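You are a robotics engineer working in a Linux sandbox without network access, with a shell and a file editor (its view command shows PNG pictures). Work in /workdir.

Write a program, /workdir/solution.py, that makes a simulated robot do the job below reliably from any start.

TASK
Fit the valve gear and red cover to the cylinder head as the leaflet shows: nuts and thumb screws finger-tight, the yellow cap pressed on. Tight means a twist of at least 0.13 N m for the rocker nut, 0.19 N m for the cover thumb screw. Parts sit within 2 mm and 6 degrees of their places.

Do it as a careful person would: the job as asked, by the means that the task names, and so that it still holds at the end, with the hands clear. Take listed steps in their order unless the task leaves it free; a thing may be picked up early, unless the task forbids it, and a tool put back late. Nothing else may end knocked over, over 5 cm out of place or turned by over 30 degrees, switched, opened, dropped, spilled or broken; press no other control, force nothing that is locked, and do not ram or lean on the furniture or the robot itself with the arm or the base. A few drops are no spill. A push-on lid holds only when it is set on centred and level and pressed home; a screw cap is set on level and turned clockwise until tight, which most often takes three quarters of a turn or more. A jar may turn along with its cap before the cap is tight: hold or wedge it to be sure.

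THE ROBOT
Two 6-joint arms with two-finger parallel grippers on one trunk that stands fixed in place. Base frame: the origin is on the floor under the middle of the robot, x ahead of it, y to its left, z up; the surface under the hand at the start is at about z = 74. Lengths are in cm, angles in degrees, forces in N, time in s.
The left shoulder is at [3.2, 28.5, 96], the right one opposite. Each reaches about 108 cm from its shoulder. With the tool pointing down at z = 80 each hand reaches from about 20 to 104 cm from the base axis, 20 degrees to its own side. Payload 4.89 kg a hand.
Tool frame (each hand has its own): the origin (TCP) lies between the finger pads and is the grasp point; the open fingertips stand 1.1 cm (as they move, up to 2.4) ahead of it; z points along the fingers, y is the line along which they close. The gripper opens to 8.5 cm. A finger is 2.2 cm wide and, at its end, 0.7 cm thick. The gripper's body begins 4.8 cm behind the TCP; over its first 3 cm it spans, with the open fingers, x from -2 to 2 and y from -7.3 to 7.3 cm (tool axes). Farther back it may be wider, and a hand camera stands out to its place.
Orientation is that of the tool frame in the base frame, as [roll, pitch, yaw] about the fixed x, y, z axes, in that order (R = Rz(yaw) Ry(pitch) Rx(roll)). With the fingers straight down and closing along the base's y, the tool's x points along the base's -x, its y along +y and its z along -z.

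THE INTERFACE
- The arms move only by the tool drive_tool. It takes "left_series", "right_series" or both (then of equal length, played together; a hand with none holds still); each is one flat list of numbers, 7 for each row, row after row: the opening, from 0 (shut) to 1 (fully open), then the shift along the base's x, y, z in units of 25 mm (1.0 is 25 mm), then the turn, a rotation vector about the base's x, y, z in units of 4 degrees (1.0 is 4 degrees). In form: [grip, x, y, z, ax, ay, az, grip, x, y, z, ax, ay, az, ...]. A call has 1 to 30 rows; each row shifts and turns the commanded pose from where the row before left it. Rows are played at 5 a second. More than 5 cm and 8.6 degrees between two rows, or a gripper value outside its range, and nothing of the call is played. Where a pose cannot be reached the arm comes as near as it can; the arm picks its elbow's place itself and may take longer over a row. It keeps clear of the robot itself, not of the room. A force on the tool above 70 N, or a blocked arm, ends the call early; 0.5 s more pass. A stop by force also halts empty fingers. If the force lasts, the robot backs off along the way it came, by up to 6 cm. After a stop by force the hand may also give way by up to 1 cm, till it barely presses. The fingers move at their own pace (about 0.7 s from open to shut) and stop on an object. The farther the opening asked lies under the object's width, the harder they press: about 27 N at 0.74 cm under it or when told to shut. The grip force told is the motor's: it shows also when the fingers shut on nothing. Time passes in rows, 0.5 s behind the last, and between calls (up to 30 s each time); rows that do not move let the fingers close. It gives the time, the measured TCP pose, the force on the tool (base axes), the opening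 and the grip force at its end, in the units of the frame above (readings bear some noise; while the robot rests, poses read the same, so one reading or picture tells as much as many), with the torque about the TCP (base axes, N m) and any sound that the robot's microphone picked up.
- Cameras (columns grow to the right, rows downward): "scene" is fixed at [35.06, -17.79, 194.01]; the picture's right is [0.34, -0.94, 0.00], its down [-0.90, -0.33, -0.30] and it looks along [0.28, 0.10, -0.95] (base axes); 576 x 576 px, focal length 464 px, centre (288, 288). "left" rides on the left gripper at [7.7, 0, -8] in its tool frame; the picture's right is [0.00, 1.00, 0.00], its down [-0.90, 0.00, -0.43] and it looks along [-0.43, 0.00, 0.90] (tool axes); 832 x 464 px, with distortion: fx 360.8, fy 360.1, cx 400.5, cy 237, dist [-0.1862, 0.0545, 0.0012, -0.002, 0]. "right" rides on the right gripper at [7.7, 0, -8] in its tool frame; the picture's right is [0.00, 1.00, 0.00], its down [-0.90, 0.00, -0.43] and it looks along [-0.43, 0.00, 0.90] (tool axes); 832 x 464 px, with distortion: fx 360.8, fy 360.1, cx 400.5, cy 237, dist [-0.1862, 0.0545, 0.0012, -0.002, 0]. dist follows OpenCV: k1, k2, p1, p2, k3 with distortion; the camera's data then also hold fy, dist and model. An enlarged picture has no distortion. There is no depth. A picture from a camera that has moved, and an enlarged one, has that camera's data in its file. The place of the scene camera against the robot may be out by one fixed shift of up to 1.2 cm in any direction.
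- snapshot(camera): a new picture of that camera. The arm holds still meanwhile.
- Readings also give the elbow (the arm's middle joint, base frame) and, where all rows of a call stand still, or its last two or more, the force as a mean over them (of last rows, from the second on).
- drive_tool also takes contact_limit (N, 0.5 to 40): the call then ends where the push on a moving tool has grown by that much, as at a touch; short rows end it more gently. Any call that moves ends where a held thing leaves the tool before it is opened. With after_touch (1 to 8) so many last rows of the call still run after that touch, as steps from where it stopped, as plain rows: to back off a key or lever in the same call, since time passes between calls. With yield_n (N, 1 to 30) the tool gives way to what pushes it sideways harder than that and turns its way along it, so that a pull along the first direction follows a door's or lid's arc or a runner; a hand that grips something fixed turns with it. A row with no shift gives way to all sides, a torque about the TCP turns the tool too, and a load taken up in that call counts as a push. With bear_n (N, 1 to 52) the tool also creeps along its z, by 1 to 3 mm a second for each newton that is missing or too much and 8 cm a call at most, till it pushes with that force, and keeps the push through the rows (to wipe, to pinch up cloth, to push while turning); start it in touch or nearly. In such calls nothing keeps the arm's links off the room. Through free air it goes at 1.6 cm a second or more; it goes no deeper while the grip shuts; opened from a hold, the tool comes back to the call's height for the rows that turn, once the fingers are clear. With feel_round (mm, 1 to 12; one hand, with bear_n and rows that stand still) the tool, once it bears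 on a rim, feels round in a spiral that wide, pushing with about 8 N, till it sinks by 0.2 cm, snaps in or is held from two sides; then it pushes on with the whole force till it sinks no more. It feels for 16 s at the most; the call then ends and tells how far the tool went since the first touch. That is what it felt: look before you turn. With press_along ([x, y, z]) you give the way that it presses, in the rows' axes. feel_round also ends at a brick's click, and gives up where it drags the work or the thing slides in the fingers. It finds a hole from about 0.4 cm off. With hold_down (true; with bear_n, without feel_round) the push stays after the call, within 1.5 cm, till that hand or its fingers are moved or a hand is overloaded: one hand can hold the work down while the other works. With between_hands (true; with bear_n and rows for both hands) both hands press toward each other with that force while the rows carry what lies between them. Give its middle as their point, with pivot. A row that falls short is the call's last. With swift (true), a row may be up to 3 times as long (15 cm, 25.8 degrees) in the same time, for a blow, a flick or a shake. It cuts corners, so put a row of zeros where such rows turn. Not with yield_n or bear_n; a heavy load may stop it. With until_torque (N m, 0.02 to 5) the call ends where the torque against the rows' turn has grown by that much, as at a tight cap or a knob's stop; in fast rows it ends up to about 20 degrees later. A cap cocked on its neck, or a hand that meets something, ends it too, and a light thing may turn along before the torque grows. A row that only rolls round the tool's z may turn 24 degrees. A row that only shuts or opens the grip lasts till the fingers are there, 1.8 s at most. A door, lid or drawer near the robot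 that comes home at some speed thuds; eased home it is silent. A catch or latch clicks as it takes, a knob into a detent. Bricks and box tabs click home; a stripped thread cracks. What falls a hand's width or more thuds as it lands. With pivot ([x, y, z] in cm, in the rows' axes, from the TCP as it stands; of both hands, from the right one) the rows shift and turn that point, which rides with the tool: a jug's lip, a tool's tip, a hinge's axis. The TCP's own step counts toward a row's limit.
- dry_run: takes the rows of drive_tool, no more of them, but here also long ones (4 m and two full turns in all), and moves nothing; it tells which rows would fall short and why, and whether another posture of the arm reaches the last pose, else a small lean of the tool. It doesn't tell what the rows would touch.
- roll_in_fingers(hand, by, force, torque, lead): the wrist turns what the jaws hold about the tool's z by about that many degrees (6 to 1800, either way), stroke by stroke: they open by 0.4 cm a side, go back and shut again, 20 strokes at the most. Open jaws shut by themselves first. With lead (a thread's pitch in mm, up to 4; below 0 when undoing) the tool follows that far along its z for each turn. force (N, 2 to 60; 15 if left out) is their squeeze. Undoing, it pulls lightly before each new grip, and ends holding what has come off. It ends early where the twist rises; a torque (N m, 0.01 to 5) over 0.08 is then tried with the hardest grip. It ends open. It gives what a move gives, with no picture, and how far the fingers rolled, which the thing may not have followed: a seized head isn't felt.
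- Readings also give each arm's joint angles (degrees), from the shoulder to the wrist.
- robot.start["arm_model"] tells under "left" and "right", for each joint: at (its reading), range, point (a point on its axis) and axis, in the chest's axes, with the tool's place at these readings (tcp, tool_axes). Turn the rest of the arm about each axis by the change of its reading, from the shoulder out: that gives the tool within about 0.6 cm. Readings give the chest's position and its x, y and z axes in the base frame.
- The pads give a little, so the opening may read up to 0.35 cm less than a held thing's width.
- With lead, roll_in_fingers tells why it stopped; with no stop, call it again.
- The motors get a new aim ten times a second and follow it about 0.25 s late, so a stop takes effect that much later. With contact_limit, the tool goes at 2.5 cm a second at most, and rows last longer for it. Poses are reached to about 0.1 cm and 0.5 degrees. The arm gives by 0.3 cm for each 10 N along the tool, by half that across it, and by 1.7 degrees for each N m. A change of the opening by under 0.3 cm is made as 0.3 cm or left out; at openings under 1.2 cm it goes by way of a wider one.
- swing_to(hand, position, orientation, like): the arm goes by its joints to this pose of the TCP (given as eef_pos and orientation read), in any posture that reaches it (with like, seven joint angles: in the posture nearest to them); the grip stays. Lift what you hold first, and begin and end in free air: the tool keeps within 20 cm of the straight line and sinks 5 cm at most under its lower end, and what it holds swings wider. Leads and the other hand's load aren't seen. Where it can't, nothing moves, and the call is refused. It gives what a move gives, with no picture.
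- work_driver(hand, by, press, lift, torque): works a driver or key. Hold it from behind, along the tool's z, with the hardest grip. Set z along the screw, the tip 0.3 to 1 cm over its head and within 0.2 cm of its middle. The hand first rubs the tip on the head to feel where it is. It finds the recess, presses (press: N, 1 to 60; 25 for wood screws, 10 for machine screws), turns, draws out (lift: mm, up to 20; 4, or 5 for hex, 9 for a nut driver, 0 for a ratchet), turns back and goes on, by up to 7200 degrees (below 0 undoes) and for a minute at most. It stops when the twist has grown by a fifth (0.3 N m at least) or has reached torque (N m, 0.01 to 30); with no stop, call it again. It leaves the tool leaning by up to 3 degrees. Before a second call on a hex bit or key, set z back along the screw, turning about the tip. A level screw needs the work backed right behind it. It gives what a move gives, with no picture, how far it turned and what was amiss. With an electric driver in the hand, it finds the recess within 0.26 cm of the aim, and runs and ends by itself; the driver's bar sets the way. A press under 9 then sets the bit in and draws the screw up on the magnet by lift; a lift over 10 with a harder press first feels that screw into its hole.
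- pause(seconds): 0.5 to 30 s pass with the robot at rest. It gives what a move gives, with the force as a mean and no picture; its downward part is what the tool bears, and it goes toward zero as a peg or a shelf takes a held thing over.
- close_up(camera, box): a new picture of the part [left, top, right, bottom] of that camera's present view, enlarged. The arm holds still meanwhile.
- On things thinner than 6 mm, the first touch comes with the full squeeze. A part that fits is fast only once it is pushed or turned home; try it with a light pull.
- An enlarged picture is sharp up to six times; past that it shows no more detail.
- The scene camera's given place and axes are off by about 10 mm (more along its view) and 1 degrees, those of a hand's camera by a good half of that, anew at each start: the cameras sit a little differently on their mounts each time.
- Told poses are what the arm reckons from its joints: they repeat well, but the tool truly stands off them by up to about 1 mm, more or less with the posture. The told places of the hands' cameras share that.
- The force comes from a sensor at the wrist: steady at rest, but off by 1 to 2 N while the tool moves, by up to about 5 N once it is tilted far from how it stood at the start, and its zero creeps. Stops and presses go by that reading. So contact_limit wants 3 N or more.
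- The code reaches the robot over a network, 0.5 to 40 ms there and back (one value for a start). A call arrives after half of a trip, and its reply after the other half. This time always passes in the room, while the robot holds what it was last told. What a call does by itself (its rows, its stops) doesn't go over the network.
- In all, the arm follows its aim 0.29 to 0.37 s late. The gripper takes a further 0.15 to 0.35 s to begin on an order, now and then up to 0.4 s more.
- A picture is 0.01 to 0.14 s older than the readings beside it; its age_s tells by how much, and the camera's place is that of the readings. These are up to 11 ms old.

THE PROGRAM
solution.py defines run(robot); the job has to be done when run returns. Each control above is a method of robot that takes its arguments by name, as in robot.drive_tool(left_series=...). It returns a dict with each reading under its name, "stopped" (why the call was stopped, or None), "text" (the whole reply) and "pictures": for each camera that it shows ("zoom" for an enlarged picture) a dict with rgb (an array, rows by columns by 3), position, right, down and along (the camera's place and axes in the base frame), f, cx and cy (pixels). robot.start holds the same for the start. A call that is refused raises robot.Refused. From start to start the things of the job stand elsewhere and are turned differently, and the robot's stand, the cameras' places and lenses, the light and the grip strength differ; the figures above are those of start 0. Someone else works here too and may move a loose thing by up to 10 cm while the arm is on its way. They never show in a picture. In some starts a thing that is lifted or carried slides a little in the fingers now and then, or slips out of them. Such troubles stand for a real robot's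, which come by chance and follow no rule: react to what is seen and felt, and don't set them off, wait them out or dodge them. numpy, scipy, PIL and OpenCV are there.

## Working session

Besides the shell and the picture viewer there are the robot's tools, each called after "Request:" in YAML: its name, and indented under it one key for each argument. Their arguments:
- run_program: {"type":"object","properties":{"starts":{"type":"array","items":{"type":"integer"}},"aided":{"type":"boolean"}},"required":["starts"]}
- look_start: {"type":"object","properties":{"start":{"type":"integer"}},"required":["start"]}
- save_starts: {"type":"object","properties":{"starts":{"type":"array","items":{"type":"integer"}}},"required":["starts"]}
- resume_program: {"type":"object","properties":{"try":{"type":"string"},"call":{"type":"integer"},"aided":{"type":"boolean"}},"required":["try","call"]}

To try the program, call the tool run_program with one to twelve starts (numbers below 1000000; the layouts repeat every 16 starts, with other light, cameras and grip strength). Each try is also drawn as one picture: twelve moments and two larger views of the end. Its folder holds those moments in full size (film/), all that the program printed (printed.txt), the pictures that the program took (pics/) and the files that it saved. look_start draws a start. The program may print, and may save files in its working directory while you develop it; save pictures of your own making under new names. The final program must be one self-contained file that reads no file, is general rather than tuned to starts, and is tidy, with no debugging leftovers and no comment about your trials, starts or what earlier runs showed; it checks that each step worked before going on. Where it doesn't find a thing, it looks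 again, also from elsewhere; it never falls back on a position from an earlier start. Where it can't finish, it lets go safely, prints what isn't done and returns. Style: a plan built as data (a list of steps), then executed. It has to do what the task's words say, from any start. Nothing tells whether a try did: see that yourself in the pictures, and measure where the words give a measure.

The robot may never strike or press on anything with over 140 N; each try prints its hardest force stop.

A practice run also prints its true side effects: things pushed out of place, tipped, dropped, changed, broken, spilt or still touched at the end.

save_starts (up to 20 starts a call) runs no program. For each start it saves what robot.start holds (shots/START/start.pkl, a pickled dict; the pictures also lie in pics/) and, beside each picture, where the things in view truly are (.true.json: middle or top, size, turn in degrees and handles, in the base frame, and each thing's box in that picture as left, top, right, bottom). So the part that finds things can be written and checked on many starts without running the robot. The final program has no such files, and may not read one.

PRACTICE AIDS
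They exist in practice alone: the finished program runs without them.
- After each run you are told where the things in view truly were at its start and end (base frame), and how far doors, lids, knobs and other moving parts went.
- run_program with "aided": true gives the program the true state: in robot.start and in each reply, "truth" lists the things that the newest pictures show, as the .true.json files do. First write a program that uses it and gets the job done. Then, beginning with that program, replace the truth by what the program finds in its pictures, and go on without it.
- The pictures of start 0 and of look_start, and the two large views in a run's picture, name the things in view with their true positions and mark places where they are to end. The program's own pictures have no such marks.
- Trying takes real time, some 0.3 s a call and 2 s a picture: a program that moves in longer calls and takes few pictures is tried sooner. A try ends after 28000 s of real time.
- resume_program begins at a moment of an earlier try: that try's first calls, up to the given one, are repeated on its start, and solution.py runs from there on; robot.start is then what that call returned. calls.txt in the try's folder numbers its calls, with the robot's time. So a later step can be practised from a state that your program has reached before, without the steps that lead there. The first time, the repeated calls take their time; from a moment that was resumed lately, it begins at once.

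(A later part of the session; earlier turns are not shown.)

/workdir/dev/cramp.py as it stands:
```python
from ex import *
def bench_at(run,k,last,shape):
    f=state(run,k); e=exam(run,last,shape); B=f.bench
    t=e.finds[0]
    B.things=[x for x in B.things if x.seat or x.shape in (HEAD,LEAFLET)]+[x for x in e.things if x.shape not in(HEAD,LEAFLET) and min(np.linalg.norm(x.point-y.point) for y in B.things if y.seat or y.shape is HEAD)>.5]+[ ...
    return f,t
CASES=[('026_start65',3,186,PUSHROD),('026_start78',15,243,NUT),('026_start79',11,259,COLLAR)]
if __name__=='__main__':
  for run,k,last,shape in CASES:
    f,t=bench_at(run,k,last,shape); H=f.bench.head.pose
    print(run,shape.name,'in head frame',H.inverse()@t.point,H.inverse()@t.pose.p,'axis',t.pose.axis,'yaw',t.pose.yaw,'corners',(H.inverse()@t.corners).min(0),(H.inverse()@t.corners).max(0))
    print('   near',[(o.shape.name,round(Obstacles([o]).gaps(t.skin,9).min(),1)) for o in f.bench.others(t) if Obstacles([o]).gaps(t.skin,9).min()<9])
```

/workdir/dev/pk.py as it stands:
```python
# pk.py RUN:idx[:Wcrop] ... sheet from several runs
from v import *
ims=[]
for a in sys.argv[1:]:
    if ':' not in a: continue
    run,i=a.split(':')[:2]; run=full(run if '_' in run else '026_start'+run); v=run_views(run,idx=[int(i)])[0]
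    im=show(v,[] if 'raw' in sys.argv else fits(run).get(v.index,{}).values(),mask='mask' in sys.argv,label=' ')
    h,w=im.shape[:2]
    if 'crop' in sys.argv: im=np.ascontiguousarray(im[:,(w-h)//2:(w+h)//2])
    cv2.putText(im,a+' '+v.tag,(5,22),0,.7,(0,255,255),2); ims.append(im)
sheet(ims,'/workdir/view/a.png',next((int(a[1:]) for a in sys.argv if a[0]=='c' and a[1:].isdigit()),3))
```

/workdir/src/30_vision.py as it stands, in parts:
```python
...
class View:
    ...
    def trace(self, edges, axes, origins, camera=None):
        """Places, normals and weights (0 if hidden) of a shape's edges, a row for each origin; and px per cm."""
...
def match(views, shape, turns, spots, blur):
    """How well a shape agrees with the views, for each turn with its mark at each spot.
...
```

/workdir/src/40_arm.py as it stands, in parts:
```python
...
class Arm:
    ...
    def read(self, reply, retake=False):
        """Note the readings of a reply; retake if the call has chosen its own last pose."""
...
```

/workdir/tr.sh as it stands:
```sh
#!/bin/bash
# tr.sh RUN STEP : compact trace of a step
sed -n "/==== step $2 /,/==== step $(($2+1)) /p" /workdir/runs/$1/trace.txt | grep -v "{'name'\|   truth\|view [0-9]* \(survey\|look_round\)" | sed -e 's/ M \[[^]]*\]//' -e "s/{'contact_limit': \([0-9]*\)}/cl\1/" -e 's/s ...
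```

```bash
cd /workdir && ./tr.sh 028_start105 16 | head -22; echo; ./tr.sh 028_start107 16 | head -22; echo;  ./tr.sh 028_start106 16 | head -40;  ./tr.sh 028_start106 20 | head -40
```

```text
==== step 16 thumb screw call 527
528 l 1 [0. 0. 0.] -> [41.97,56.04,109.96] [-179.9,-0.2,-179.9] F [0.7,0.7,-1.3] w 2.93 
529 r 6 [ 0. 0. 17.7] -> [66.57,9.19,110.01] [180.0,-1.1,-169.3] F [-0.9,-0.7,-0.4] w 2.6 
530 r 19 [-24.6 -65.2 0. ] -> [41.94,-56.08,110.03] [-179.9,0.1,-179.6] F [-1.0,-0.5,-0.3] w 2.6 
531 l 17 [ 30.5 -52.1 0. ] -> [72.47,3.95,109.97] [-171.4,-16.1,174.4] F [1.5,0.1,-1.0] w 2.93 
532 l 5 [ 4.3 -2.5 -9.9] -> [76.71,1.47,100.09] [-171.4,-16.1,174.5] F [1.9,0.0,-1.3] w 2.93 
533 l 17 [ 0.1 0. -14. ] cl10 -> [76.83,1.5,86.09] [-171.4,-16.1,174.5] F [2.2,-0.3,-0.6] w 2.93 
 view 143 sight
 fit thumb screw [76.49 9.44 74.25] yaw -91.0 axis [-0.02 -0.99 0.14] moved [-0. -0.01 0. ] edges 0.54
535 l 14 [ 0.3 0. -5.5] cl8 -> [77.16,1.52,80.59] [-171.4,-16.1,176.6] F [1.8,-0.2,-1.2] w 2.93 
 view 144 sight
 fit thumb screw [76.43 9.45 74.25] yaw -87.6 axis [ 0.04 -0.99 0.14] moved [0.05 0.02 0. ] edges 0.57
537 l 3 [0.4 0. 0. ] -> [77.6,1.49,80.61] [-171.4,-16.1,179.9] F [1.9,-0.1,-1.1] w 2.93 
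538 l 3 [-0.1 0. 0. ] -> [77.45,1.53,80.63] [-171.4,-16.1,179.9] F [2.0,-0.3,-1.0] w 2.93 
539 l 3 [ 0.1 0. -0.1] -> [77.57,1.48,80.53] [-171.4,-16.1,179.9] F [1.7,-0.2,-0.9] w 2.93 
540 l 9 [ 0. 0. -2.5] cl5 -> [77.56,1.5,78.02] [-171.4,-16.1,179.9] F [2.2,-0.4,-0.3] w 2.93 
541 l 1 [0. 0. 0.] -> [77.57,1.5,78.03] [-171.4,-16.1,179.9] F [2.1,-0.2,-0.7] w 2.93 
 view 145 sight
 fit thumb screw [76.45 9.5 74.25] yaw -88.8 axis [ 0.02 -0.99 0.14] moved [0.01 0. 0. ] edges 0.57
543 l 1 [0. 0. 0.] -> [77.58,1.51,78.07] [-171.4,-16.1,179.9] F [2.1,0.3,1.7] w 1.48 
544 l 1 [0. 0. 0.] -> [77.57,1.5,77.97] [-171.4,-16.1,179.9] F [1.7,0.3,-0.3] w 2.83 
545 l 6 [0. 0. 6.] -> [77.57,1.5,83.96] [-171.4,-16.1,179.9] F [1.8,-0.4,-1.1] w 2.83 

==== step 16 thumb screw call 935
936 r 1 [0. 0. 0.] -> [71.54,4.18,92.17] [179.9,0.5,-170.7] F [2.6,0.8,-0.8] w 3.63 
937 r 10 [15.9 -7.9 0. ] -> [87.45,-3.77,92.19] [-179.8,8.1,-151.0] F [2.2,0.6,-1.0] w 3.63 
938 r 8 [ 0. 0.1 -5.2] cl10 -> [87.43,-3.63,87.0] [-179.8,8.1,-151.0] F [2.4,0.4,-0.2] w 3.63 
 view 266 sight
 fit thumb screw [80.43 -7.63 74.22] yaw 32.6 axis [0.77 0.49 0.41] moved [0.05 0.02 0. ] edges 0.53
940 r 14 [-0.5 0.2 -5.5] cl8 -> [87.01,-3.3,81.45] [-179.8,8.0,-147.4] F [2.2,-0.2,-0.5] w 3.63 
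 view 267 sight
 fit thumb screw [80.75 -7.43 74.22] yaw 32.8 axis [0.77 0.5 0.41] moved [0.07 0. 0. ] edges 0.43
942 r 3 [0.3 0.1 0.1] -> [87.32,-3.3,81.58] [-179.8,8.0,-147.4] F [2.0,0.8,-0.6] w 3.63 
943 r 3 [-0.1 0.1 0. ] -> [87.16,-3.17,81.57] [-179.8,8.0,-147.4] F [2.2,0.6,-0.4] w 3.63 
944 r 3 [0.1 0. 0. ] -> [87.31,-3.16,81.58] [-179.8,8.0,-147.4] F [1.8,0.1,-0.3] w 3.63 
945 r 9 [ 0. 0. -2.5] cl5 -> [87.28,-3.16,79.07] [-179.8,8.0,-147.4] F [1.7,0.1,-0.3] w 3.63 
946 r 1 [0. 0. 0.] -> [87.28,-3.17,79.08] [-179.8,8.0,-147.4] F [1.8,0.1,-0.7] w 3.63 
 view 268 sight
 fit thumb screw [80.6 -7.52 74.22] yaw 30.7 axis [0.78 0.47 0.41] moved [0.02 0. 0. ] edges 0.43
948 r 1 [0. 0. 0.] -> [87.28,-3.17,79.08] [-179.8,8.0,-146.9] F [1.7,0.2,-0.4] w 0.0 
949 r 1 [0. 0. 0.] -> [87.28,-3.17,79.08] [-179.8,8.0,-146.9] F [2.2,0.0,-0.3] w 3.61 
950 r 6 [0. 0. 6.] -> [87.26,-3.15,85.03] [-179.8,8.0,-146.9] F [2.5,0.5,-0.8] w 3.61 
951 r 1 [0. 0. 0.] -> [87.26,-3.15,85.03] [-179.8,8.0,-146.9] F [2.5,0.6,-1.0] w 8.51 
952 r 5 [ 0. 0. 13.3] -> [87.33,-3.15,98.36] [-179.8,8.0,-146.9] F [1.6,0.0,-0.7] w 8.51 
953 r 19 [-41.2 -2.5 0. ] -> [46.15,-5.7,98.35] [180.0,-5.0,160.0] F [2.3,0.8,-0.9] w 8.51 

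==== step 16 thumb screw call 530
531 l 1 [0. 0. 0.] -> [42.01,56.02,110.06] [180.0,-0.4,179.8] F [-1.0,-0.8,-0.7] w 2.88 
532 r 6 [ 0. 0. 17.3] -> [71.58,-0.83,109.93] [179.9,0.2,-169.5] F [-0.1,0.4,-0.5] w 2.6 
533 r 17 [-29.6 -55.2 0.1] -> [42.06,-55.97,110.04] [179.8,-0.1,-179.8] F [0.1,0.4,-0.2] w 2.6 
534 l 18 [ 22. -50.7 0. ] -> [64.09,5.28,110.0] [171.8,7.3,170.7] F [-0.7,-0.6,-0.6] w 2.88 
535 l 3 [0. 0.1 0.1] -> [64.1,5.41,110.15] [171.7,8.0,170.7] F [-0.5,-1.0,-0.6] w 2.88 
536 l 27 [ 0. -0.1 -24. ] cl10 -> [64.14,5.4,86.18] [171.7,8.0,170.7] F [-0.7,-0.9,-0.2] w 2.88 
 view 139 sight
 fit thumb screw [63.03 -2.62 74.25] yaw 80.2 axis [0.17 0.98 0.14] moved [-0.02 0.04 0. ] edges 0.65
538 l 14 [-0.1 -0.1 -5.5] cl8 -> [63.97,5.28,80.65] [171.7,7.9,169.2] F [-0.4,-1.0,-0.1] w 2.88 
 view 140 sight
 fit thumb screw [63.14 -2.64 74.25] yaw 81.3 axis [0.15 0.98 0.14] moved [-0.09 0.02 0. ] edges 0.61
540 l 3 [0. 0. 0.] -> [63.97,5.28,80.66] [171.7,7.9,170.1] F [-0.8,-0.8,-0.2] w 2.88 
541 l 9 [ 0. 0. -2.5] cl5 -> [63.97,5.23,78.09] [171.7,8.0,170.1] F [-0.2,-0.8,-0.4] w 2.88 
542 l 1 [0. 0. 0.] -> [63.97,5.23,78.09] [171.7,8.0,170.1] F [-0.2,-0.9,-0.1] w 2.88 
 view 141 sight
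 fit thumb screw [63.19 -2.65 74.25] yaw 82.7 axis [0.13 0.98 0.14] moved [-0.05 -0.01 0. ] edges 0.58
544 l 1 [0. 0. 0.] -> [63.97,5.23,78.09] [171.7,8.0,170.1] F [-0.4,-0.9,-0.3] w 1.84 
545 l 3 [0. 0. 4.] -> [63.91,5.27,82.07] [171.7,7.9,170.1] F [-0.5,-1.3,-1.2] w 1.84 
546 l 4 [0. 0. 4.] -> [63.93,5.27,86.09] [171.7,8.0,170.1] F [-0.5,-1.3,-1.1] w 1.84 
547 l 11 [-0.1 26. 0. ] -> [63.81,31.3,86.1] [172.1,8.1,178.5] F [-0.8,-1.0,-1.0] w 1.84 
548 l 8 [ 0. -0.1 -5.2] cl10 -> [63.81,31.2,80.91] [172.1,8.1,178.5] F [0.1,-0.9,-0.9] w 1.84 
 view 142 sight_load
 fit thumb screw [64.28 23.2 77.14] yaw 91.0 axis [-0.01 0.99 0.13] moved [-0.02 -0.02 -0. ] edges 0.73
 load [-0.02 0.26 2.7 ] shift [-0.19 -0.02 0.01] turn [ 0.1 4.3 -0.8]
550 l 20 [ 0. 0. -4.] cl5 -> [63.86,31.17,78.09] [172.1,8.0,178.5] F [-0.6,-1.3,-0.3] w 1.84 TOUCH16
551 l 1 [0. 0. 0.] -> [63.86,31.17,78.09] [172.1,8.0,178.5] F [-0.6,-1.1,-0.2] w 2.72 
552 l 6 [0. 0. 5.] -> [63.84,31.16,83.13] [172.1,8.0,178.5] F [-0.3,-1.2,-0.9] w 2.72 
==== step 17 cap call 552
==== step 20 thumb screw call 621
622 l 1 [0. 0. 0.] -> [42.01,56.05,109.97] [-179.8,0.0,-179.7] F [-1.0,-0.9,-0.2] w 3.52 
623 r 6 [ 0. 0. 14.4] -> [71.94,-17.59,109.94] [-178.9,0.5,168.7] F [-0.2,0.5,-0.1] w 3.92 
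624 r 19 [-29.9 -38.4 0.1] -> [42.05,-55.96,110.08] [-180.0,-0.1,-179.7] F [0.0,0.7,0.0] w 3.92 
625 l 25 [ 22.3 -23.4 0. ] -> [64.33,32.62,109.98] [175.1,-32.1,-86.0] F [-3.5,-2.0,-1.1] w 3.52 
626 l 28 [ 0. 0.1 -25.1] cl10 -> [64.31,32.58,84.79] [175.1,-32.1,-86.0] F [-3.2,-1.8,-0.5] w 3.52 
 view 156 sight
 fit thumb screw [64.18 23.28 74.25] yaw 85.0 axis [0.1 0.99 0.14] moved [0.06 0.01 0. ] edges 0.51
628 l 6 [0. 0. 6.] -> [64.38,32.63,90.76] [175.1,-32.1,-86.0] F [-3.2,-1.9,-1.1] w 3.52 
629 l 1 [0. 0. 0.] -> [64.38,32.63,90.76] [175.1,-32.1,-86.0] F [-2.8,-1.7,-1.2] w 3.52 
630 l 4 [0.8 0.1 0. ] -> [65.13,32.67,90.77] [175.2,-32.2,-92.2] F [-3.8,-1.7,-0.8] w 3.52 
631 l 8 [ 0.1 0. -5.9] cl10 -> [65.21,32.72,84.85] [175.2,-32.2,-92.2] F [-3.2,-1.5,-0.2] w 3.52 
 view 157 sight
 fit thumb screw [64.33 23.23 74.25] yaw 90.9 axis [-0.01 0.99 0.14] moved [ 0.15 -0. 0. ] edges 0.60
633 l 6 [0. 0. 6.] -> [65.25,32.72,90.91] [175.2,-32.1,-92.2] F [-3.0,-1.9,-1.0] w 3.52 
634 l 1 [0. 0. 0.] -> [65.25,32.72,90.9] [175.2,-32.2,-92.2] F [-3.1,-1.8,-0.7] w 3.52 
635 l 4 [-0.9 0. 0. ] -> [64.39,32.73,90.89] [174.9,-32.0,-86.2] F [-2.7,-2.3,-0.8] w 3.52 
636 l 8 [ 0. 0. -6.] cl10 -> [64.38,32.71,84.9] [174.9,-32.0,-86.2] F [-2.8,-1.5,-0.6] w 3.52 
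 view 158 sight
 fit thumb screw [64.19 23.3 74.25] yaw 84.9 axis [0.1 0.99 0.14] moved [0.09 0.01 0. ] edges 0.51
638 l 6 [0. 0. 6.] -> [64.35,32.71,90.89] [174.9,-32.0,-86.2] F [-2.7,-1.5,-1.1] w 3.52 
639 l 1 [0. 0. 0.] -> [64.35,32.71,90.88] [174.9,-32.0,-86.2] F [-3.0,-1.6,-1.1] w 3.52 
640 l 4 [0.9 0. 0. ] -> [65.28,32.67,90.9] [175.0,-32.0,-92.0] F [-3.2,-1.9,-0.5] w 3.52 
641 l 9 [-0.1 0.1 -6. ] cl10 -> [65.16,32.8,84.86] [175.0,-32.0,-92.0] F [-3.2,-2.0,-0.1] w 3.52 
 view 159 sight
 fit thumb screw [64.31 23.25 74.25] yaw 90.7 axis [-0. 0.99 0.14] moved [0.02 0.05 0. ] edges 0.57
643 l 6 [0. 0. 6.] -> [65.2,32.79,90.9] [175.0,-32.0,-92.0] F [-3.0,-1.9,-0.9] w 3.52 
644 l 1 [0. 0. 0.] -> [65.2,32.79,90.9] [175.0,-32.0,-92.0] F [-2.8,-2.2,-1.1] w 8.52 
645 l 4 [0. 0. 7.8] -> [65.18,32.81,98.65] [175.0,-32.0,-92.0] F [-3.1,-1.9,-0.9] w 8.52 
646 l 19 [-19.8 -26.9 0. ] -> [45.43,5.95,98.68] [180.0,-5.0,-159.8] F [-0.6,-0.7,0.2] w 8.52 
648 l 17 [ 0.1 26.3 0. ] -> [45.62,32.19,98.68] [180.0,-5.1,160.4] F [-0.6,-0.4,0.2] w 8.52 
649 l 3 [-0.1 0.1 0. ] -> [45.56,32.27,98.68] [180.0,-5.1,160.4] F [-0.1,-0.7,-0.1] w 8.52 
651 l 10 [19.7 10.8 0. ] -> [65.17,43.11,98.64] [180.0,-9.9,140.3] F [0.2,-0.4,0.2] w 8.52 
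653 l 23 [ -1.4 -23.8 0. ] -> [63.74,19.31,98.66] [179.7,-15.2,-119.5] F [-1.6,-0.8,-0.1] w 8.52 
654 l 3 [ 0. 0. -0.3] -> [63.74,19.33,98.33] [179.7,-15.2,-119.5] F [-1.4,-1.3,0.4] w 8.52 
656 l 3 [0. 0. 3.2] -> [63.73,19.32,101.57] [179.9,-15.1,-119.5] F [-1.5,-1.5,-0.4] w 8.52 
657 l 11 [ 14.5 -13.9 -0.1] -> [78.19,5.44,101.48] [-179.9,-12.9,-149.5] F [-1.2,-0.7,-0.1] w 8.52 
659 l 16 [ 4.5 18.8 0. ] -> [82.65,24.22,101.45] [-180.0,-16.2,150.5] F [0.0,0.0,0.5] w 8.52 
660 l 3 [ 1. -0.2 -1.1] -> [83.65,24.04,100.34] [-180.0,-16.2,150.6] F [0.0,-0.2,0.5] w 8.52 
661 l 3 [ 0. 0. -1.] -> [83.66,24.07,99.37] [-179.8,-15.7,149.6] F [-0.2,0.0,-0.1] w 8.52 
```

```bash
cd /workdir && ./tr.sh 028_start103 20 | head -60; ./tr.sh 028_start109 7 | head -12; cat dev/slips.py; cat dev/mc.py; cat dev/tw.py
```

```text
==== step 20 thumb screw call 609
610 l 1 [0. 0. 0.] -> [41.96,55.99,110.1] [-179.8,-0.3,179.9] F [-0.2,1.4,-0.2] w 3.56 
611 r 6 [ 0. 0. 14.6] -> [56.97,-17.61,110.0] [179.9,-1.0,-138.8] F [0.4,-1.1,0.5] w 3.92 
612 r 13 [-15. -38.4 0. ] -> [41.96,-55.97,109.96] [179.9,-0.2,-180.0] F [-0.1,-0.5,-0.6] w 3.92 
613 l 22 [ 30.4 -57.4 0. ] -> [72.37,-1.46,110.11] [-163.5,-23.5,-168.8] F [-1.5,2.2,0.8] w 3.56 
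614 l 3 [ 0.9 -0.5 -0.8] -> [73.25,-1.92,109.26] [-163.5,-23.5,-168.8] F [-1.3,2.8,0.4] w 3.56 
615 l 26 [ 0. 0. -24.] cl10 -> [73.26,-1.96,85.33] [-163.5,-23.5,-168.8] F [-1.3,2.7,0.0] w 3.56 
 view 161 sight
 fit thumb screw [65.28 -5.33 74.25] yaw 22.3 axis [0.92 0.38 0.14] moved [0.02 0.01 0. ] edges 0.74
617 l 14 [-0.1 0.4 -5.6] cl8 -> [73.15,-1.62,79.66] [-163.6,-23.6,-166.4] F [-2.1,2.3,0.4] w 3.56 
 view 162 sight
 fit thumb screw [65.17 -5.32 74.25] yaw 22.1 axis [0.92 0.37 0.14] moved [-0.06 0.09 0. ] edges 0.66
619 l 3 [-0.1 0. 0.1] -> [73.09,-1.53,79.75] [-163.6,-23.6,-166.4] F [-1.7,2.3,0.6] w 3.56 
620 l 3 [ 0. -0.1 0. ] -> [73.05,-1.69,79.76] [-163.6,-23.6,-166.4] F [-1.7,2.3,0.0] w 3.56 
621 l 3 [0. 0.1 0. ] -> [73.02,-1.59,79.78] [-163.6,-23.6,-166.4] F [-1.4,2.2,-0.5] w 3.56 
622 l 9 [ 0. 0. -2.5] cl5 -> [73.08,-1.58,77.27] [-163.6,-23.6,-166.4] F [-1.7,1.8,-0.7] w 3.56 
623 l 1 [0. 0. 0.] -> [73.07,-1.58,77.27] [-163.6,-23.6,-166.4] F [-1.7,1.6,-0.6] w 3.56 
 view 163 sight
 fit thumb screw [65.18 -5.36 74.25] yaw 22.3 axis [0.92 0.38 0.14] moved [-0.03 -0.04 0. ] edges 0.65
625 l 1 [0. 0. 0.] -> [73.08,-1.56,77.18] [-163.6,-23.6,-166.9] F [-1.2,2.3,-0.1] w 2.74 
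626 l 3 [0. 0. 4.] -> [73.06,-1.58,81.22] [-163.6,-23.6,-166.9] F [-1.2,2.7,-1.1] w 2.74 
627 l 13 [-5.48 1.26 16. ] -> [67.54,-0.3,97.22] [-153.7,-0.3,-178.7] F [-1.8,2.5,-1.6] w 2.74 
628 l 3 [0. 0. 0.7] -> [67.54,-0.31,97.93] [-153.7,-0.3,-178.7] F [-1.7,2.6,-1.6] w 2.74 
629 l 13 [-12. 2.8 0. ] -> [55.56,2.46,98.0] [-179.7,57.4,150.1] F [-0.6,2.7,-2.8] w 2.74 
 view 164 sight_load
 fit thumb screw [57.65 1.21 89.06] yaw -14.7 axis [-0.06 0.04 1. ] moved [0.06 0.08 0.02] edges 0.67
 load [-0.75 0.02 1.66] shift [-0.11 0.02 -0.01] turn [-0.3 -4.3 -0.4]
 view 165 sight_work
 fit cover [57.01 -8.12 79.76] yaw -0.1 axis [0. 0. 1.] moved [-0.01 -0.09 0. ] edges 0.75
632 l 3 [-0.1 -0.1 0. ] -> [55.45,2.3,97.97] [179.6,52.8,149.5] F [-1.3,2.5,-2.6] w 2.74 
 view 166 sight_load
 fit thumb screw [56.95 1.49 88.87] yaw -14.2 axis [ 0.01 -0.01 1. ] moved [0.06 0.1 0.01] edges 0.64
 load [-0.75 0.02 1.66] shift [-0.01 -0. -0.01] turn [-0.5 0. -0.2]
 view 167 sight_work
 fit cover [56.99 -8.12 79.76] yaw -0.1 axis [0. 0. 1.] moved [-0.01 0. 0. ] edges 0.75
635 l 30 [ 0. 0. -5.87] cl5 -> [55.47,2.31,96.21] [179.6,53.0,149.5] F [-0.3,1.9,-1.2] w 2.74 TOUCH12
636 l 5 [0. 0. 0.] {'bear_n': 8,'press_along': [0.0,0.0,-1.0],'feel_round': 3} -> [55.29,2.43,95.88] [-179.6,53.6,148.7] F [-0.1,0.7,6.6] w 2.66 the left tool went since 
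637 l 6 [0. 0. 0.9] -> [55.33,2.47,96.43] [-179.9,53.1,149.5] F [-1.9,3.1,-2.9] w 2.66 
638 l 30 [ 0. 0. -6.] cl5 -> [55.36,2.46,95.91] [-179.9,53.2,149.5] F [-1.5,1.7,-1.6] w 2.66 TOUCH6
639 l 7 [0. 0. 2.1] -> [55.36,2.46,97.97] [-179.9,53.1,149.5] F [-0.8,2.6,-3.0] w 2.66 
640 l 3 [ 0.1 -0.1 0. ] -> [55.4,2.4,97.97] [-179.9,53.1,149.0] F [-1.1,3.1,-2.7] w 2.66 
 view 168 sight_load
 fit thumb screw [57.09 1.49 89.15] yaw -15.1 axis [ 0.01 -0.01 1. ] moved [ 0.1 0.05 -0.05] edges 0.62
 load [-1.12 0.01 1.69] shift [-0.36 -0.01 0.03] turn [-0.4 0.5 0.5]
 view 169 sight_work
 fit cover [56.97 -8.12 79.76] yaw -0.1 axis [0. 0. 1.] moved [-0.03 0. 0. ] edges 0.75
643 l 3 [-0.1 0.1 -0.3] -> [55.35,2.49,97.65] [-179.6,53.6,149.2] F [-1.2,2.4,-2.5] w 2.66 
644 l 3 [-0.1 0. 0. ] -> [55.19,2.5,97.65] [-179.6,53.6,149.2] F [-0.9,2.7,-3.1] w 2.66 
645 l 3 [0.1 0. 0. ] -> [55.34,2.49,97.66] [-179.6,53.6,149.2] F [-0.8,2.5,-2.9] w 2.66 
646 l 30 [ 0. 0. -5.93] cl5 -> [55.33,2.49,95.88] [-179.6,53.7,149.2] F [-0.7,2.4,-1.7] w 2.66 TOUCH12
647 l 5 [0. 0. 0.] {'bear_n': 8,'press_along': [0.0,0.0,-1.0],'feel_round': 3} -> [55.13,2.31,95.57] [-179.7,54.0,148.4] F [1.1,3.2,6.5] w 2.59 the left tool went since t
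648 l 6 [0. 0. 0.9] -> [55.06,2.24,96.14] [-179.2,53.5,149.5] F [-1.4,2.5,-2.2] w 2.59 
649 l 30 [ 0. 0. -6.] cl5 -> [55.04,2.25,95.57] [-179.2,53.7,149.4] F [-0.7,2.7,-2.0] w 2.59 TOUCH6
650 l 7 [0. 0. 2.1] -> [55.05,2.22,97.66] [-179.2,53.7,149.4] F [-1.2,2.0,-2.7] w 2.59 
651 l 3 [0. 0. 2.] -> [55.05,2.23,99.63] [-179.2,53.7,149.4] F [-1.1,2.2,-3.1] w 2.59 
652 l 17 [-2.1 15.5 0. ] -> [52.91,17.63,99.71] [164.0,-26.9,160.2] F [0.5,-0.4,0.4] w 2.59 
653 l 22 [ 0.1 0.1 -19.5] cl10 -> [53.04,17.72,80.22] [164.1,-26.9,160.2] F [0.1,1.2,-0.2] w 2.59 
 view 170 sight_load
 fit thumb screw [46.17 22.19 77.25] yaw -26.0 axis [ 0.87 -0.49 0.1 ] moved [ 0.01 -0.04 0.07] edges 0.61
 load [-1.44 -0.02 1.66] shift [-0.33 -0.04 -0.02] turn [-0.1 2.2 0.1]
==== step 7 rocker call 322
323 l 1 [0. 0. 0.] -> [66.66,-5.55,89.87] [179.9,-0.1,179.7] F [-0.7,-1.0,0.2] w 3.32 
324 l 11 [-1.2 36.1 0. ] -> [65.45,30.52,89.88] [-179.7,0.0,-157.1] F [-0.7,-1.4,0.3] w 3.32 
325 l 8 [ 0. 0. -5.3] cl10 -> [65.47,30.49,84.62] [-179.7,0.0,-157.1] F [-0.4,-0.8,0.9] w 3.32 
 view 92 sight
 fit rocker [65.48 30.57 74. ] yaw -157.7 axis [0. 0. 1.] moved [0.01 0.02 0. ] edges 0.77
327 l 14 [ 0. 0.1 -5.5] cl8 -> [65.45,30.66,79.11] [-179.7,0.0,-157.6] F [-0.6,-0.8,0.3] w 3.32 
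 view 93 sight
 fit rocker [65.98 30.07 74. ] yaw -161.2 axis [0. 0. 1.] moved [0.01 0.01 0. ] edges 0.02
329 l 6 [0. 0. 6.] -> [65.47,30.66,85.08] [-179.7,0.0,-157.6] F [-0.3,-0.6,0.0] w 3.32 
330 l 1 [0. 0. 0.] -> [65.47,30.66,85.07] [-179.7,0.0,-157.6] F [-0.3,-0.5,0.1] w 8.53 
331 l 6 [ 0. 0. 13.7] -> [65.46,30.65,98.76] [-179.7,0.0,-157.6] F [-0.5,-0.5,0.4] w 8.53 
import re,glob,sys,numpy as np
for d in sorted(glob.glob('/workdir/runs/%s*/trace.txt'%sys.argv[1])):
    t0=None; tot=0; dist=0; n=0; step=''
    for l in open(d):
        if l.startswith('===='): step=l.split('step')[1].split('call')[0].strip()
        m=re.match(r'(\d+) (\w+) (\w) (\d+) .*-> (\[[^]]*\]).* w ([\d.]+) .*t ([\d.]+)$',l.strip())
        if not m: continue
        c,kind,side,rows,p,w,t=m.groups(); p=np.array(eval(p)); w=float(w); t=float(t)
        if t0 is None and re.search(r' 3 \[0\. 0\. 4\.\]',l) and w>.3 and prev_rows=='1': t0=pt; path=0; p0=pp; n+=1; w0=w
        if t0 is not None:
            path+=np.linalg.norm(p-pp)
            if 'left the tool' in l or w<.3: print(d.split('/')[3],step,'carry',n,'after %.1fs %.0fcm'%(t-t0,path),'from',p0.round(),'at',p.round(),'thud' in l); t0=None
            elif w>w0+.5 or kind=='roll_': tot+=t-t0; dist+=path; t0=None
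        prev_rows=rows; pt=t; pp=p
    print('   ',d.split('/')[3],n,'carries %.0fs %.0fcm'%(tot,dist))
from tw import *
import copy as cp
shape=SH[sys.argv[1].replace('_',' ')]; N=int(sys.argv[2]); rng=np.random.default_rng(int(sys.argv[3]) if len(sys.argv)>3 else 0)
K={PUSHROD:2,ROCKER:6,COLLAR:10,NUT:14,SCREW:20,CAP:21}[shape]; res=[]
for n in range(N):
    run=rng.choice(['026_start70','026_start77','026_start73'] if K<21 else ['026_start70','026_start77']); f=state(run,K); B=f.bench
    t=B.loose(shape)[0]; B.things.remove(t); O=B.obstacles(); H=Obstacles([B.head])
    tilt=rng.choice(shape.rests) if shape is not CAP else 0
    while True:
        s=rng.choice(shape.lying(tilt)); s=s.moved(s.pose.turned(turn(rng.uniform(0,360)*Z),s.middle))
        p=B.head.pose@np.array([rng.uniform(-14,14),rng.uniform(-21,21),0]); s=s.moved(s.pose.shifted((p-s.middle)*(1,1,0)))
        g=H.gaps(s.corners).min()
        if 0<g<1.5 and O.gaps(s.corners).min()>0 and Obstacles([s]).gaps(np.vstack([o.corners for o in B.things])).min()>0: break
    B.things.append(s); r=try_way(f,PLAN[K],s); res.append(not r.startswith('NONE'))
    if not res[-1] or 'v' in sys.argv: print(run[-2:],'tilt',tilt,(B.head.pose.inverse()@s.middle).round(1),'yaw %.0f gap %.1f'%(s.pose.yaw-B.head.pose.yaw,g),[(o.shape.name,round(Obstacles([o]).gaps(s.skin,9).min(),1)) for o in B.others(s,B.head) if not o.seat and Obstacles([o]).gaps(s.skin,9).min()<4],r,flush=True)
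print(shape.name,sum(res),'/',N)
from cramp import *
def try_way(f,step,t):
    t0=time.time()
    w=f.way_to_fit(step,t,t.pose)
    if w: return 'fit lean %.0f'%lean(w.tool)
    for tilt in release_tilts(t):
        poses=[p for p in free_poses(f.bench,t,tilt) if tilt!=t.shape.rests[0] or f.way_to_fit(step,t,p)]
        if w:=best_way(f.arms,t,hovering(t.shape,poses),70,f.bench.obstacles(t),fitting=False):
            return 'to tilt %.0f pinch %.1f skew %d lean %.0f in hand %s %s %.1fs'%(tilt,w.pinch.width,w.pinch.skew,lean(w.tool),w.tool.inverse()@(t.pose@w.pinch.point),w.arm.side,time.time()-t0)
    return 'NONE %.1fs'%(time.time()-t0)
if __name__=='__main__':
  for run,k,last,shape in CASES:
    f,t=bench_at(run,k,last,shape); print(run,try_way(f,PLAN[k],t))
```

```bash
cd /workdir/dev && export OMP_NUM_THREADS=1 OPENBLAS_NUM_THREADS=1 && python pk.py 028_start105:143 028_start105:144 028_start105:145 028_start107:266 028_start107:267 028_start107:268 028_start106:156 028_start106:157 028_start103:164 028_start103:166 028_start103:168 028_start103:170 c3; python slips.py 02 | grep carry | cut -c1-140
```

```text
022_start42 19 thumb screw carry 7 after 8.1s 35cm from [ 58. -37.  77.] at [ 65. -27.  99.] True
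023_start50 19 thumb screw carry 19 after 3.4s 24cm from [48.  7. 77.] at [ 48.   7. 101.] True
023_start55 6 rocker carry 1 after 282.1s 1623cm from [ 42. -56. 110.] at [79. 29. 81.] False
023_start55 16 thumb screw carry 14 after 2.5s 12cm from [73. -2. 77.] at [73. -2. 89.] False
023_start55 20 thumb screw carry 16 after 6.2s 34cm from [52. 23. 77.] at [54. 12. 99.] True
023_start59 6 rocker carry 7 after 6.5s 27cm from [65. 19. 77.] at [69.  6. 90.] False
025_start55  carry 4 after 2.0s 5cm from [ 40. -22.  76.] at [ 40. -22.  81.] False
025_start55  carry 8 after 3.5s 5cm from [ 42. -44.  77.] at [ 43. -44.  81.] False
026_start73 12 nut carry 11 after 366.2s 1736cm from [ 42. -56. 110.] at [ 59. -12.  94.] False
026_start73 20 thumb screw carry 21 after 167.0s 874cm from [75. 21. 95.] at [67. 12. 91.] False
026_start74 4 rocker carry 7 after 2.9s 8cm from [68. 12. 77.] at [68. 12. 84.] False
026_start74 19 thumb screw carry 28 after 3.2s 11cm from [60. 15. 77.] at [62. 12. 87.] False
026_start78 12 nut carry 13 after 3.3s 12cm from [ 72. -10.  77.] at [ 72. -10.  89.] True
026_start78 12 nut carry 14 after 82.2s 687cm from [ 42.  56. 110.] at [ 62. -10.  88.] False
026_start79 7 rocker carry 1 after 613.7s 3184cm from [ 42.  56. 110.] at [52.  2. 95.] False
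027_start87 4 rocker carry 8 after 4.1s 17cm from [53. 23. 77.] at [54. 11. 85.] False
028_start101 1 pushrod carry 2 after 7.5s 45cm from [68. 23. 82.] at [54. -9. 95.] False
028_start107 7 rocker carry 9 after 8.8s 47cm from [89.  4. 77.] at [58. 22. 81.] False
028_start107 8 collar carry 11 after 1.9s 4cm from [78. 14. 77.] at [78. 14. 81.] False
```

View /workdir/view/a.png

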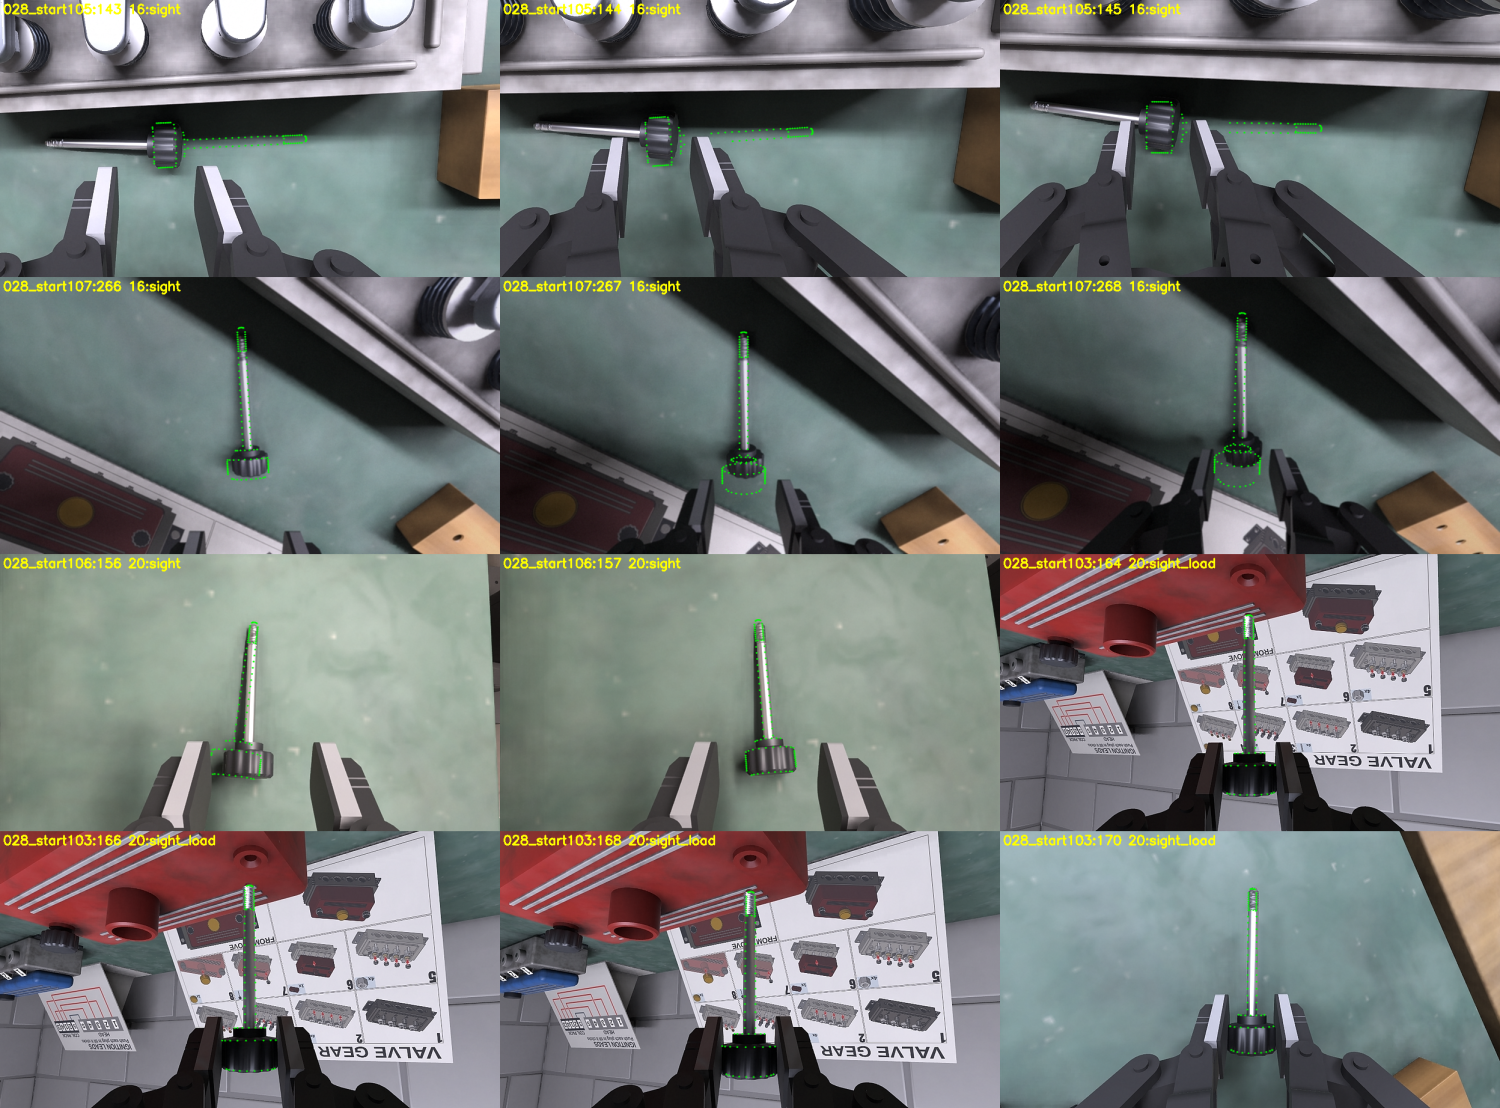

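```bash
cd /workdir/dev && cat > q.py <<'E'
import re,glob,numpy as np
from scipy.spatial.transform import Rotation as R
for f in sorted(glob.glob('/workdir/runs/02[5-8]*/trace.txt')):
    T=open(f).read()
    for m in re.finditer(r'==== step (19|20) (.*?)(?===== step|\Z)',T,re.S):
        out=[]
        for l in m[2].split('\n'):
            g=re.match(r'\s+load \[(.*?)\] shift \[(.*?)\] turn \[(.*?)\]',l)
            if g:
                p,s,t=(np.array(x.split(),float) for x in g.groups()); out.append('L(x%.2f dx%.2f sw%.1f tw%.1f)'%(p[0],s[0],t[1],t[2]))
            g=re.match(r'\d+ drive . (\d+) .*-> (\[.*?\]) (\[.*?\])',l)
            if g:
                lean=np.degrees(np.arccos(-R.from_euler('xyz',eval(g[3]),degrees=True).as_matrix()[2,2]))
                if 'feel_round' in l: out.append('FEEL%.0f%s'%(lean,'+' if 'sank' in l else '-'))
                elif g[1]=='30' and "limit': 5" in l: out.append('down%.0f'%lean)
                if 'left the tool' in l: out.append('SLIP')
            if 'stock' in l: out.append('SURVEY')
        print(f.split('/')[3][:3]+f.split('/')[3][9:],m[1],' '.join(out)[:230])
E
python q.py
```

```text
02670 19 L(x0.01 dx-0.01 sw-0.9 tw-0.2) down41
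02670 20 SURVEY L(x0.67 dx0.45 sw-0.9 tw4.0) L(x0.67 dx-0.00 sw-1.1 tw-0.1) down40
02673 19 L(x0.23 dx0.23 sw-1.6 tw-0.2) down41
02673 20 SURVEY SURVEY SURVEY SURVEY SURVEY SURVEY
02674 19 L(x-0.69 dx-0.51 sw4.0 tw3.6) L(x-0.70 dx-0.02 sw0.4 tw0.1) down46 FEEL47- L(x-0.51 dx0.19 sw1.5 tw-0.9) SURVEY SLIP SURVEY SLIP SURVEY L(x0.01 dx0.00 sw-1.3 tw0.5) down41
02674 20 SURVEY SURVEY SURVEY SURVEY SURVEY SURVEY
02677 19 L(x0.04 dx-0.01 sw-1.6 tw-0.3) down40
02677 20 L(x0.04 dx-0.00 sw-1.9 tw-0.8) down48
028100 19 L(x-0.00 dx-0.02 sw-1.5 tw-0.1) down41 FEEL41+
028100 20 L(x0.07 dx-0.02 sw-2.2 tw1.2) down56 FEEL56-
028102 19 L(x-0.01 dx-0.02 sw-1.6 tw0.1) down41
028102 20 L(x-0.69 dx-0.10 sw0.0 tw0.7) down58
028103 19 L(x0.03 dx-0.00 sw-0.3 tw0.3) down58
028103 20 L(x-0.75 dx-0.11 sw-4.3 tw-0.4) L(x-0.75 dx-0.01 sw0.0 tw-0.2) down53 FEEL54- down53 L(x-1.12 dx-0.36 sw0.5 tw0.5) down54 FEEL54- down54 L(x-1.44 dx-0.33 sw2.2 tw0.1) SURVEY L(x0.04 dx-0.00 sw-0.8 tw0.1) down41
028104 19 L(x0.00 dx-0.01 sw-0.9 tw0.3) down42 FEEL42+
028104 20 L(x0.04 dx-0.00 sw-1.0 tw1.2) down42 FEEL42+
028105 19 L(x0.07 dx-0.00 sw-0.8 tw0.3) down41 FEEL41+
028105 20 L(x-0.61 dx0.09 sw-4.6 tw1.2) L(x-0.62 dx-0.01 sw-0.6 tw0.1) down53 FEEL52+
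028106 19 L(x-0.01 dx-0.01 sw-1.2 tw0.2) down41
028106 20 SURVEY L(x-0.02 dx-0.06 sw-0.9 tw1.6) down41
028107 19 L(x0.06 dx-0.01 sw-1.4 tw0.0) down41
028107 20 L(x0.23 dx0.21 sw-5.8 tw0.1) L(x0.23 dx0.00 sw-0.1 tw0.0) down36 FEEL37+
028109 19 L(x-0.01 dx-0.01 sw-1.4 tw-0.2) down40
028109 20 L(x0.02 dx-0.01 sw-2.0 tw-0.6) down48 FEEL48-
```

```bash
cd /workdir/dev && cat > q.py <<'E'
import re,glob,numpy as np
from scipy.spatial.transform import Rotation as R
np.set_printoptions(precision=2,suppress=True,linewidth=200)
for f in sorted(glob.glob('/workdir/runs/02[2-8]*/trace.txt')):
    T=open(f).read()
    for m in re.finditer(r'==== step (19|20) (.*?)(?===== step|\Z)',T,re.S):
        sw=0; start=None; L=m[2].split('\n')
        for i,l in enumerate(L):
            g=re.match(r'\s+load \[(.*?)\] shift \[(.*?)\] turn \[(.*?)\]',l)
            if g: sw+=float(g[3].split()[1])
            if 'stock' in l: sw=0
            g=re.match(r'\d+ drive (.) (\d+) \[(.*?)\].*-> (\[.*?\]) (\[.*?\]) F (\[.*?\])',l)
            if g:
                Rm=R.from_euler('xyz',eval(g[5]),degrees=True).as_matrix(); p=np.array(eval(g[4])); lean=np.degrees(np.arccos(-Rm[2,2]))
                if g[2]=='30' and "limit': 5" in l and start is None and lean>20: start=prev; F0=pF; feel=0; z1=None
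                if start is not None and 'feel_round' in l: feel+=1; z1=prev[2]-start[2]
                if start is not None and g[2]=='1' and 'limit' not in l:
                    a=Rm[:,2]*(1,1,0); a/=np.linalg.norm(a); b=np.cross([0,0,1],a); d=prev-start; dF=pF-F0
                    print(f.split('/')[3][:3]+f.split('/')[3][9:],m[1],g[1],'lean %.0f swing %.1f feels %d touch %s moved ahead %.2f side %.2f down %.2f  F ahead %.1f side %.1f'%(lean,sw,feel,z1 and round(z1,2),d@a,d@b,d[2],dF@a,dF@b)); start=None
                prev=p; pF=np.array(eval(g[6]))
E
python q.py
```

```text
02232 19 l lean 42 swing -1.0 feels 1 touch -2.08 moved ahead -0.17 side -0.08 down -8.38  F ahead 0.4 side -0.3
02232 20 l lean 42 swing -0.1 feels 0 touch None moved ahead -0.01 side 0.03 down -8.39  F ahead -0.2 side 0.1
02241 19 r lean 42 swing -0.4 feels 0 touch None moved ahead -0.04 side 0.00 down -8.46  F ahead 0.3 side 0.3
02241 20 l lean 42 swing -0.1 feels 0 touch None moved ahead -0.05 side -0.08 down -8.41  F ahead -0.5 side -0.2
02242 19 r lean 41 swing -2.0 feels 1 touch -1.98 moved ahead -0.36 side 0.04 down -8.37  F ahead 0.4 side 0.2
02242 20 r lean 42 swing -0.5 feels 1 touch -1.89 moved ahead -0.01 side 0.09 down -8.45  F ahead -1.7 side -1.1
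02350 19 l lean 41 swing -0.7 feels 0 touch None moved ahead -0.00 side -0.07 down -8.31  F ahead -0.7 side 0.5
02351 19 l lean 42 swing -0.2 feels 0 touch None moved ahead 0.02 side -0.13 down -8.38  F ahead -0.7 side -2.7
02352 19 l lean 43 swing 1.1 feels 1 touch -2.0 moved ahead -0.16 side -0.02 down -8.42  F ahead 0.8 side -0.4
02352 20 l lean 55 swing -1.0 feels 1 touch -1.83 moved ahead 0.22 side 0.07 down -8.37  F ahead 0.4 side -0.8
02355 19 r lean 53 swing -3.9 feels 1 touch -1.85 moved ahead -0.09 side 0.02 down -8.42  F ahead -0.2 side 0.0
02355 20 l lean 54 swing -0.8 feels 1 touch -1.97 moved ahead 0.09 side -0.05 down -8.36  F ahead 0.4 side -0.1
02356 19 l lean 42 swing 0.1 feels 1 touch -2.19 moved ahead -0.02 side -0.08 down -8.53  F ahead 0.2 side 0.3
02356 20 r lean 42 swing -0.5 feels 1 touch -2.09 moved ahead -0.11 side -0.01 down -8.42  F ahead 0.6 side 0.2
02361 19 l lean 50 swing 0.1 feels 0 touch None moved ahead -0.06 side -0.01 down -8.44  F ahead 0.0 side -0.1
02361 20 r lean 56 swing 4.8 feels 1 touch -1.7 moved ahead 0.03 side 0.07 down -8.39  F ahead 0.8 side -0.0
02362 19 l lean 43 swing 0.2 feels 0 touch None moved ahead -0.07 side -0.03 down -8.41  F ahead 0.6 side -0.4
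02362 20 l lean 42 swing 0.2 feels 0 touch None moved ahead -0.01 side -0.09 down -8.37  F ahead -1.5 side -1.6
02670 19 r lean 41 swing -0.9 feels 0 touch None moved ahead -0.06 side -0.04 down -8.51  F ahead 0.5 side 0.3
02670 20 l lean 40 swing -2.0 feels 0 touch None moved ahead -0.17 side 0.12 down -8.34  F ahead -2.3 side 1.7
02673 19 l lean 40 swing -1.6 feels 0 touch None moved ahead -0.22 side 0.06 down -8.35  F ahead -2.8 side -1.5
02674 19 l lean 36 swing 5.9 feels 1 touch -0.28 moved ahead -8.41 side -32.95 down -21.02  F ahead -0.6 side -2.3
02674 19 l lean 41 swing -1.3 feels 0 touch None moved ahead 0.02 side -0.01 down -8.40  F ahead 1.0 side 0.0
02677 19 r lean 40 swing -1.6 feels 0 touch None moved ahead -0.10 side 0.04 down -8.41  F ahead 0.4 side 0.6
02677 20 l lean 48 swing -1.9 feels 0 touch None moved ahead -0.08 side -0.07 down -8.59  F ahead -3.0 side -1.0
028100 19 l lean 42 swing -1.5 feels 1 touch -2.19 moved ahead -0.07 side -0.11 down -8.45  F ahead 0.8 side 0.9
028100 20 l lean 56 swing -2.2 feels 1 touch -1.88 moved ahead -0.14 side 0.03 down -8.28  F ahead 2.7 side 1.4
028102 19 r lean 40 swing -1.6 feels 0 touch None moved ahead -0.17 side -0.01 down -8.40  F ahead -3.7 side -1.5
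028102 20 l lean 58 swing 0.0 feels 0 touch None moved ahead -0.10 side 0.08 down -8.43  F ahead -3.0 side 0.3
028103 19 r lean 58 swing -0.3 feels 0 touch None moved ahead -0.05 side 0.03 down -8.40  F ahead 0.5 side 0.5
028103 20 l lean 31 swing -1.6 feels 2 touch -2.09 moved ahead 13.66 side -7.61 down -20.91  F ahead -2.5 side 0.3
028103 20 l lean 41 swing -0.8 feels 0 touch None moved ahead -0.09 side -0.01 down -8.44  F ahead 0.2 side -0.6
028104 19 l lean 42 swing -0.9 feels 1 touch -2.15 moved ahead -0.07 side -0.11 down -8.47  F ahead 0.3 side 0.3
028104 20 l lean 42 swing -1.0 feels 1 touch -2.08 moved ahead -0.04 side 0.15 down -8.44  F ahead 0.2 side 0.2
028105 19 l lean 41 swing -0.8 feels 1 touch -2.07 moved ahead -0.05 side -0.05 down -8.41  F ahead 0.4 side -0.1
028105 20 l lean 52 swing -5.2 feels 1 touch -1.85 moved ahead -0.05 side 0.02 down -8.33  F ahead 0.1 side 0.0
028106 19 l lean 41 swing -1.2 feels 0 touch None moved ahead -0.08 side 0.04 down -8.47  F ahead 0.9 side 0.2
028106 20 l lean 41 swing -0.9 feels 0 touch None moved ahead -0.03 side -0.06 down -8.49  F ahead -1.5 side -3.3
028107 19 r lean 41 swing -1.4 feels 0 touch None moved ahead -0.06 side -0.00 down -8.42  F ahead 0.4 side 0.4
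028107 20 l lean 37 swing -5.9 feels 1 touch -4.57 moved ahead -0.33 side 0.11 down -8.28  F ahead 0.2 side -0.3
028109 19 r lean 40 swing -1.4 feels 0 touch None moved ahead -0.06 side 0.04 down -8.45  F ahead 0.1 side 0.6
028109 20 l lean 48 swing -2.0 feels 1 touch -2.14 moved ahead -0.10 side 0.05 down -8.48  F ahead 2.5 side 1.8
```

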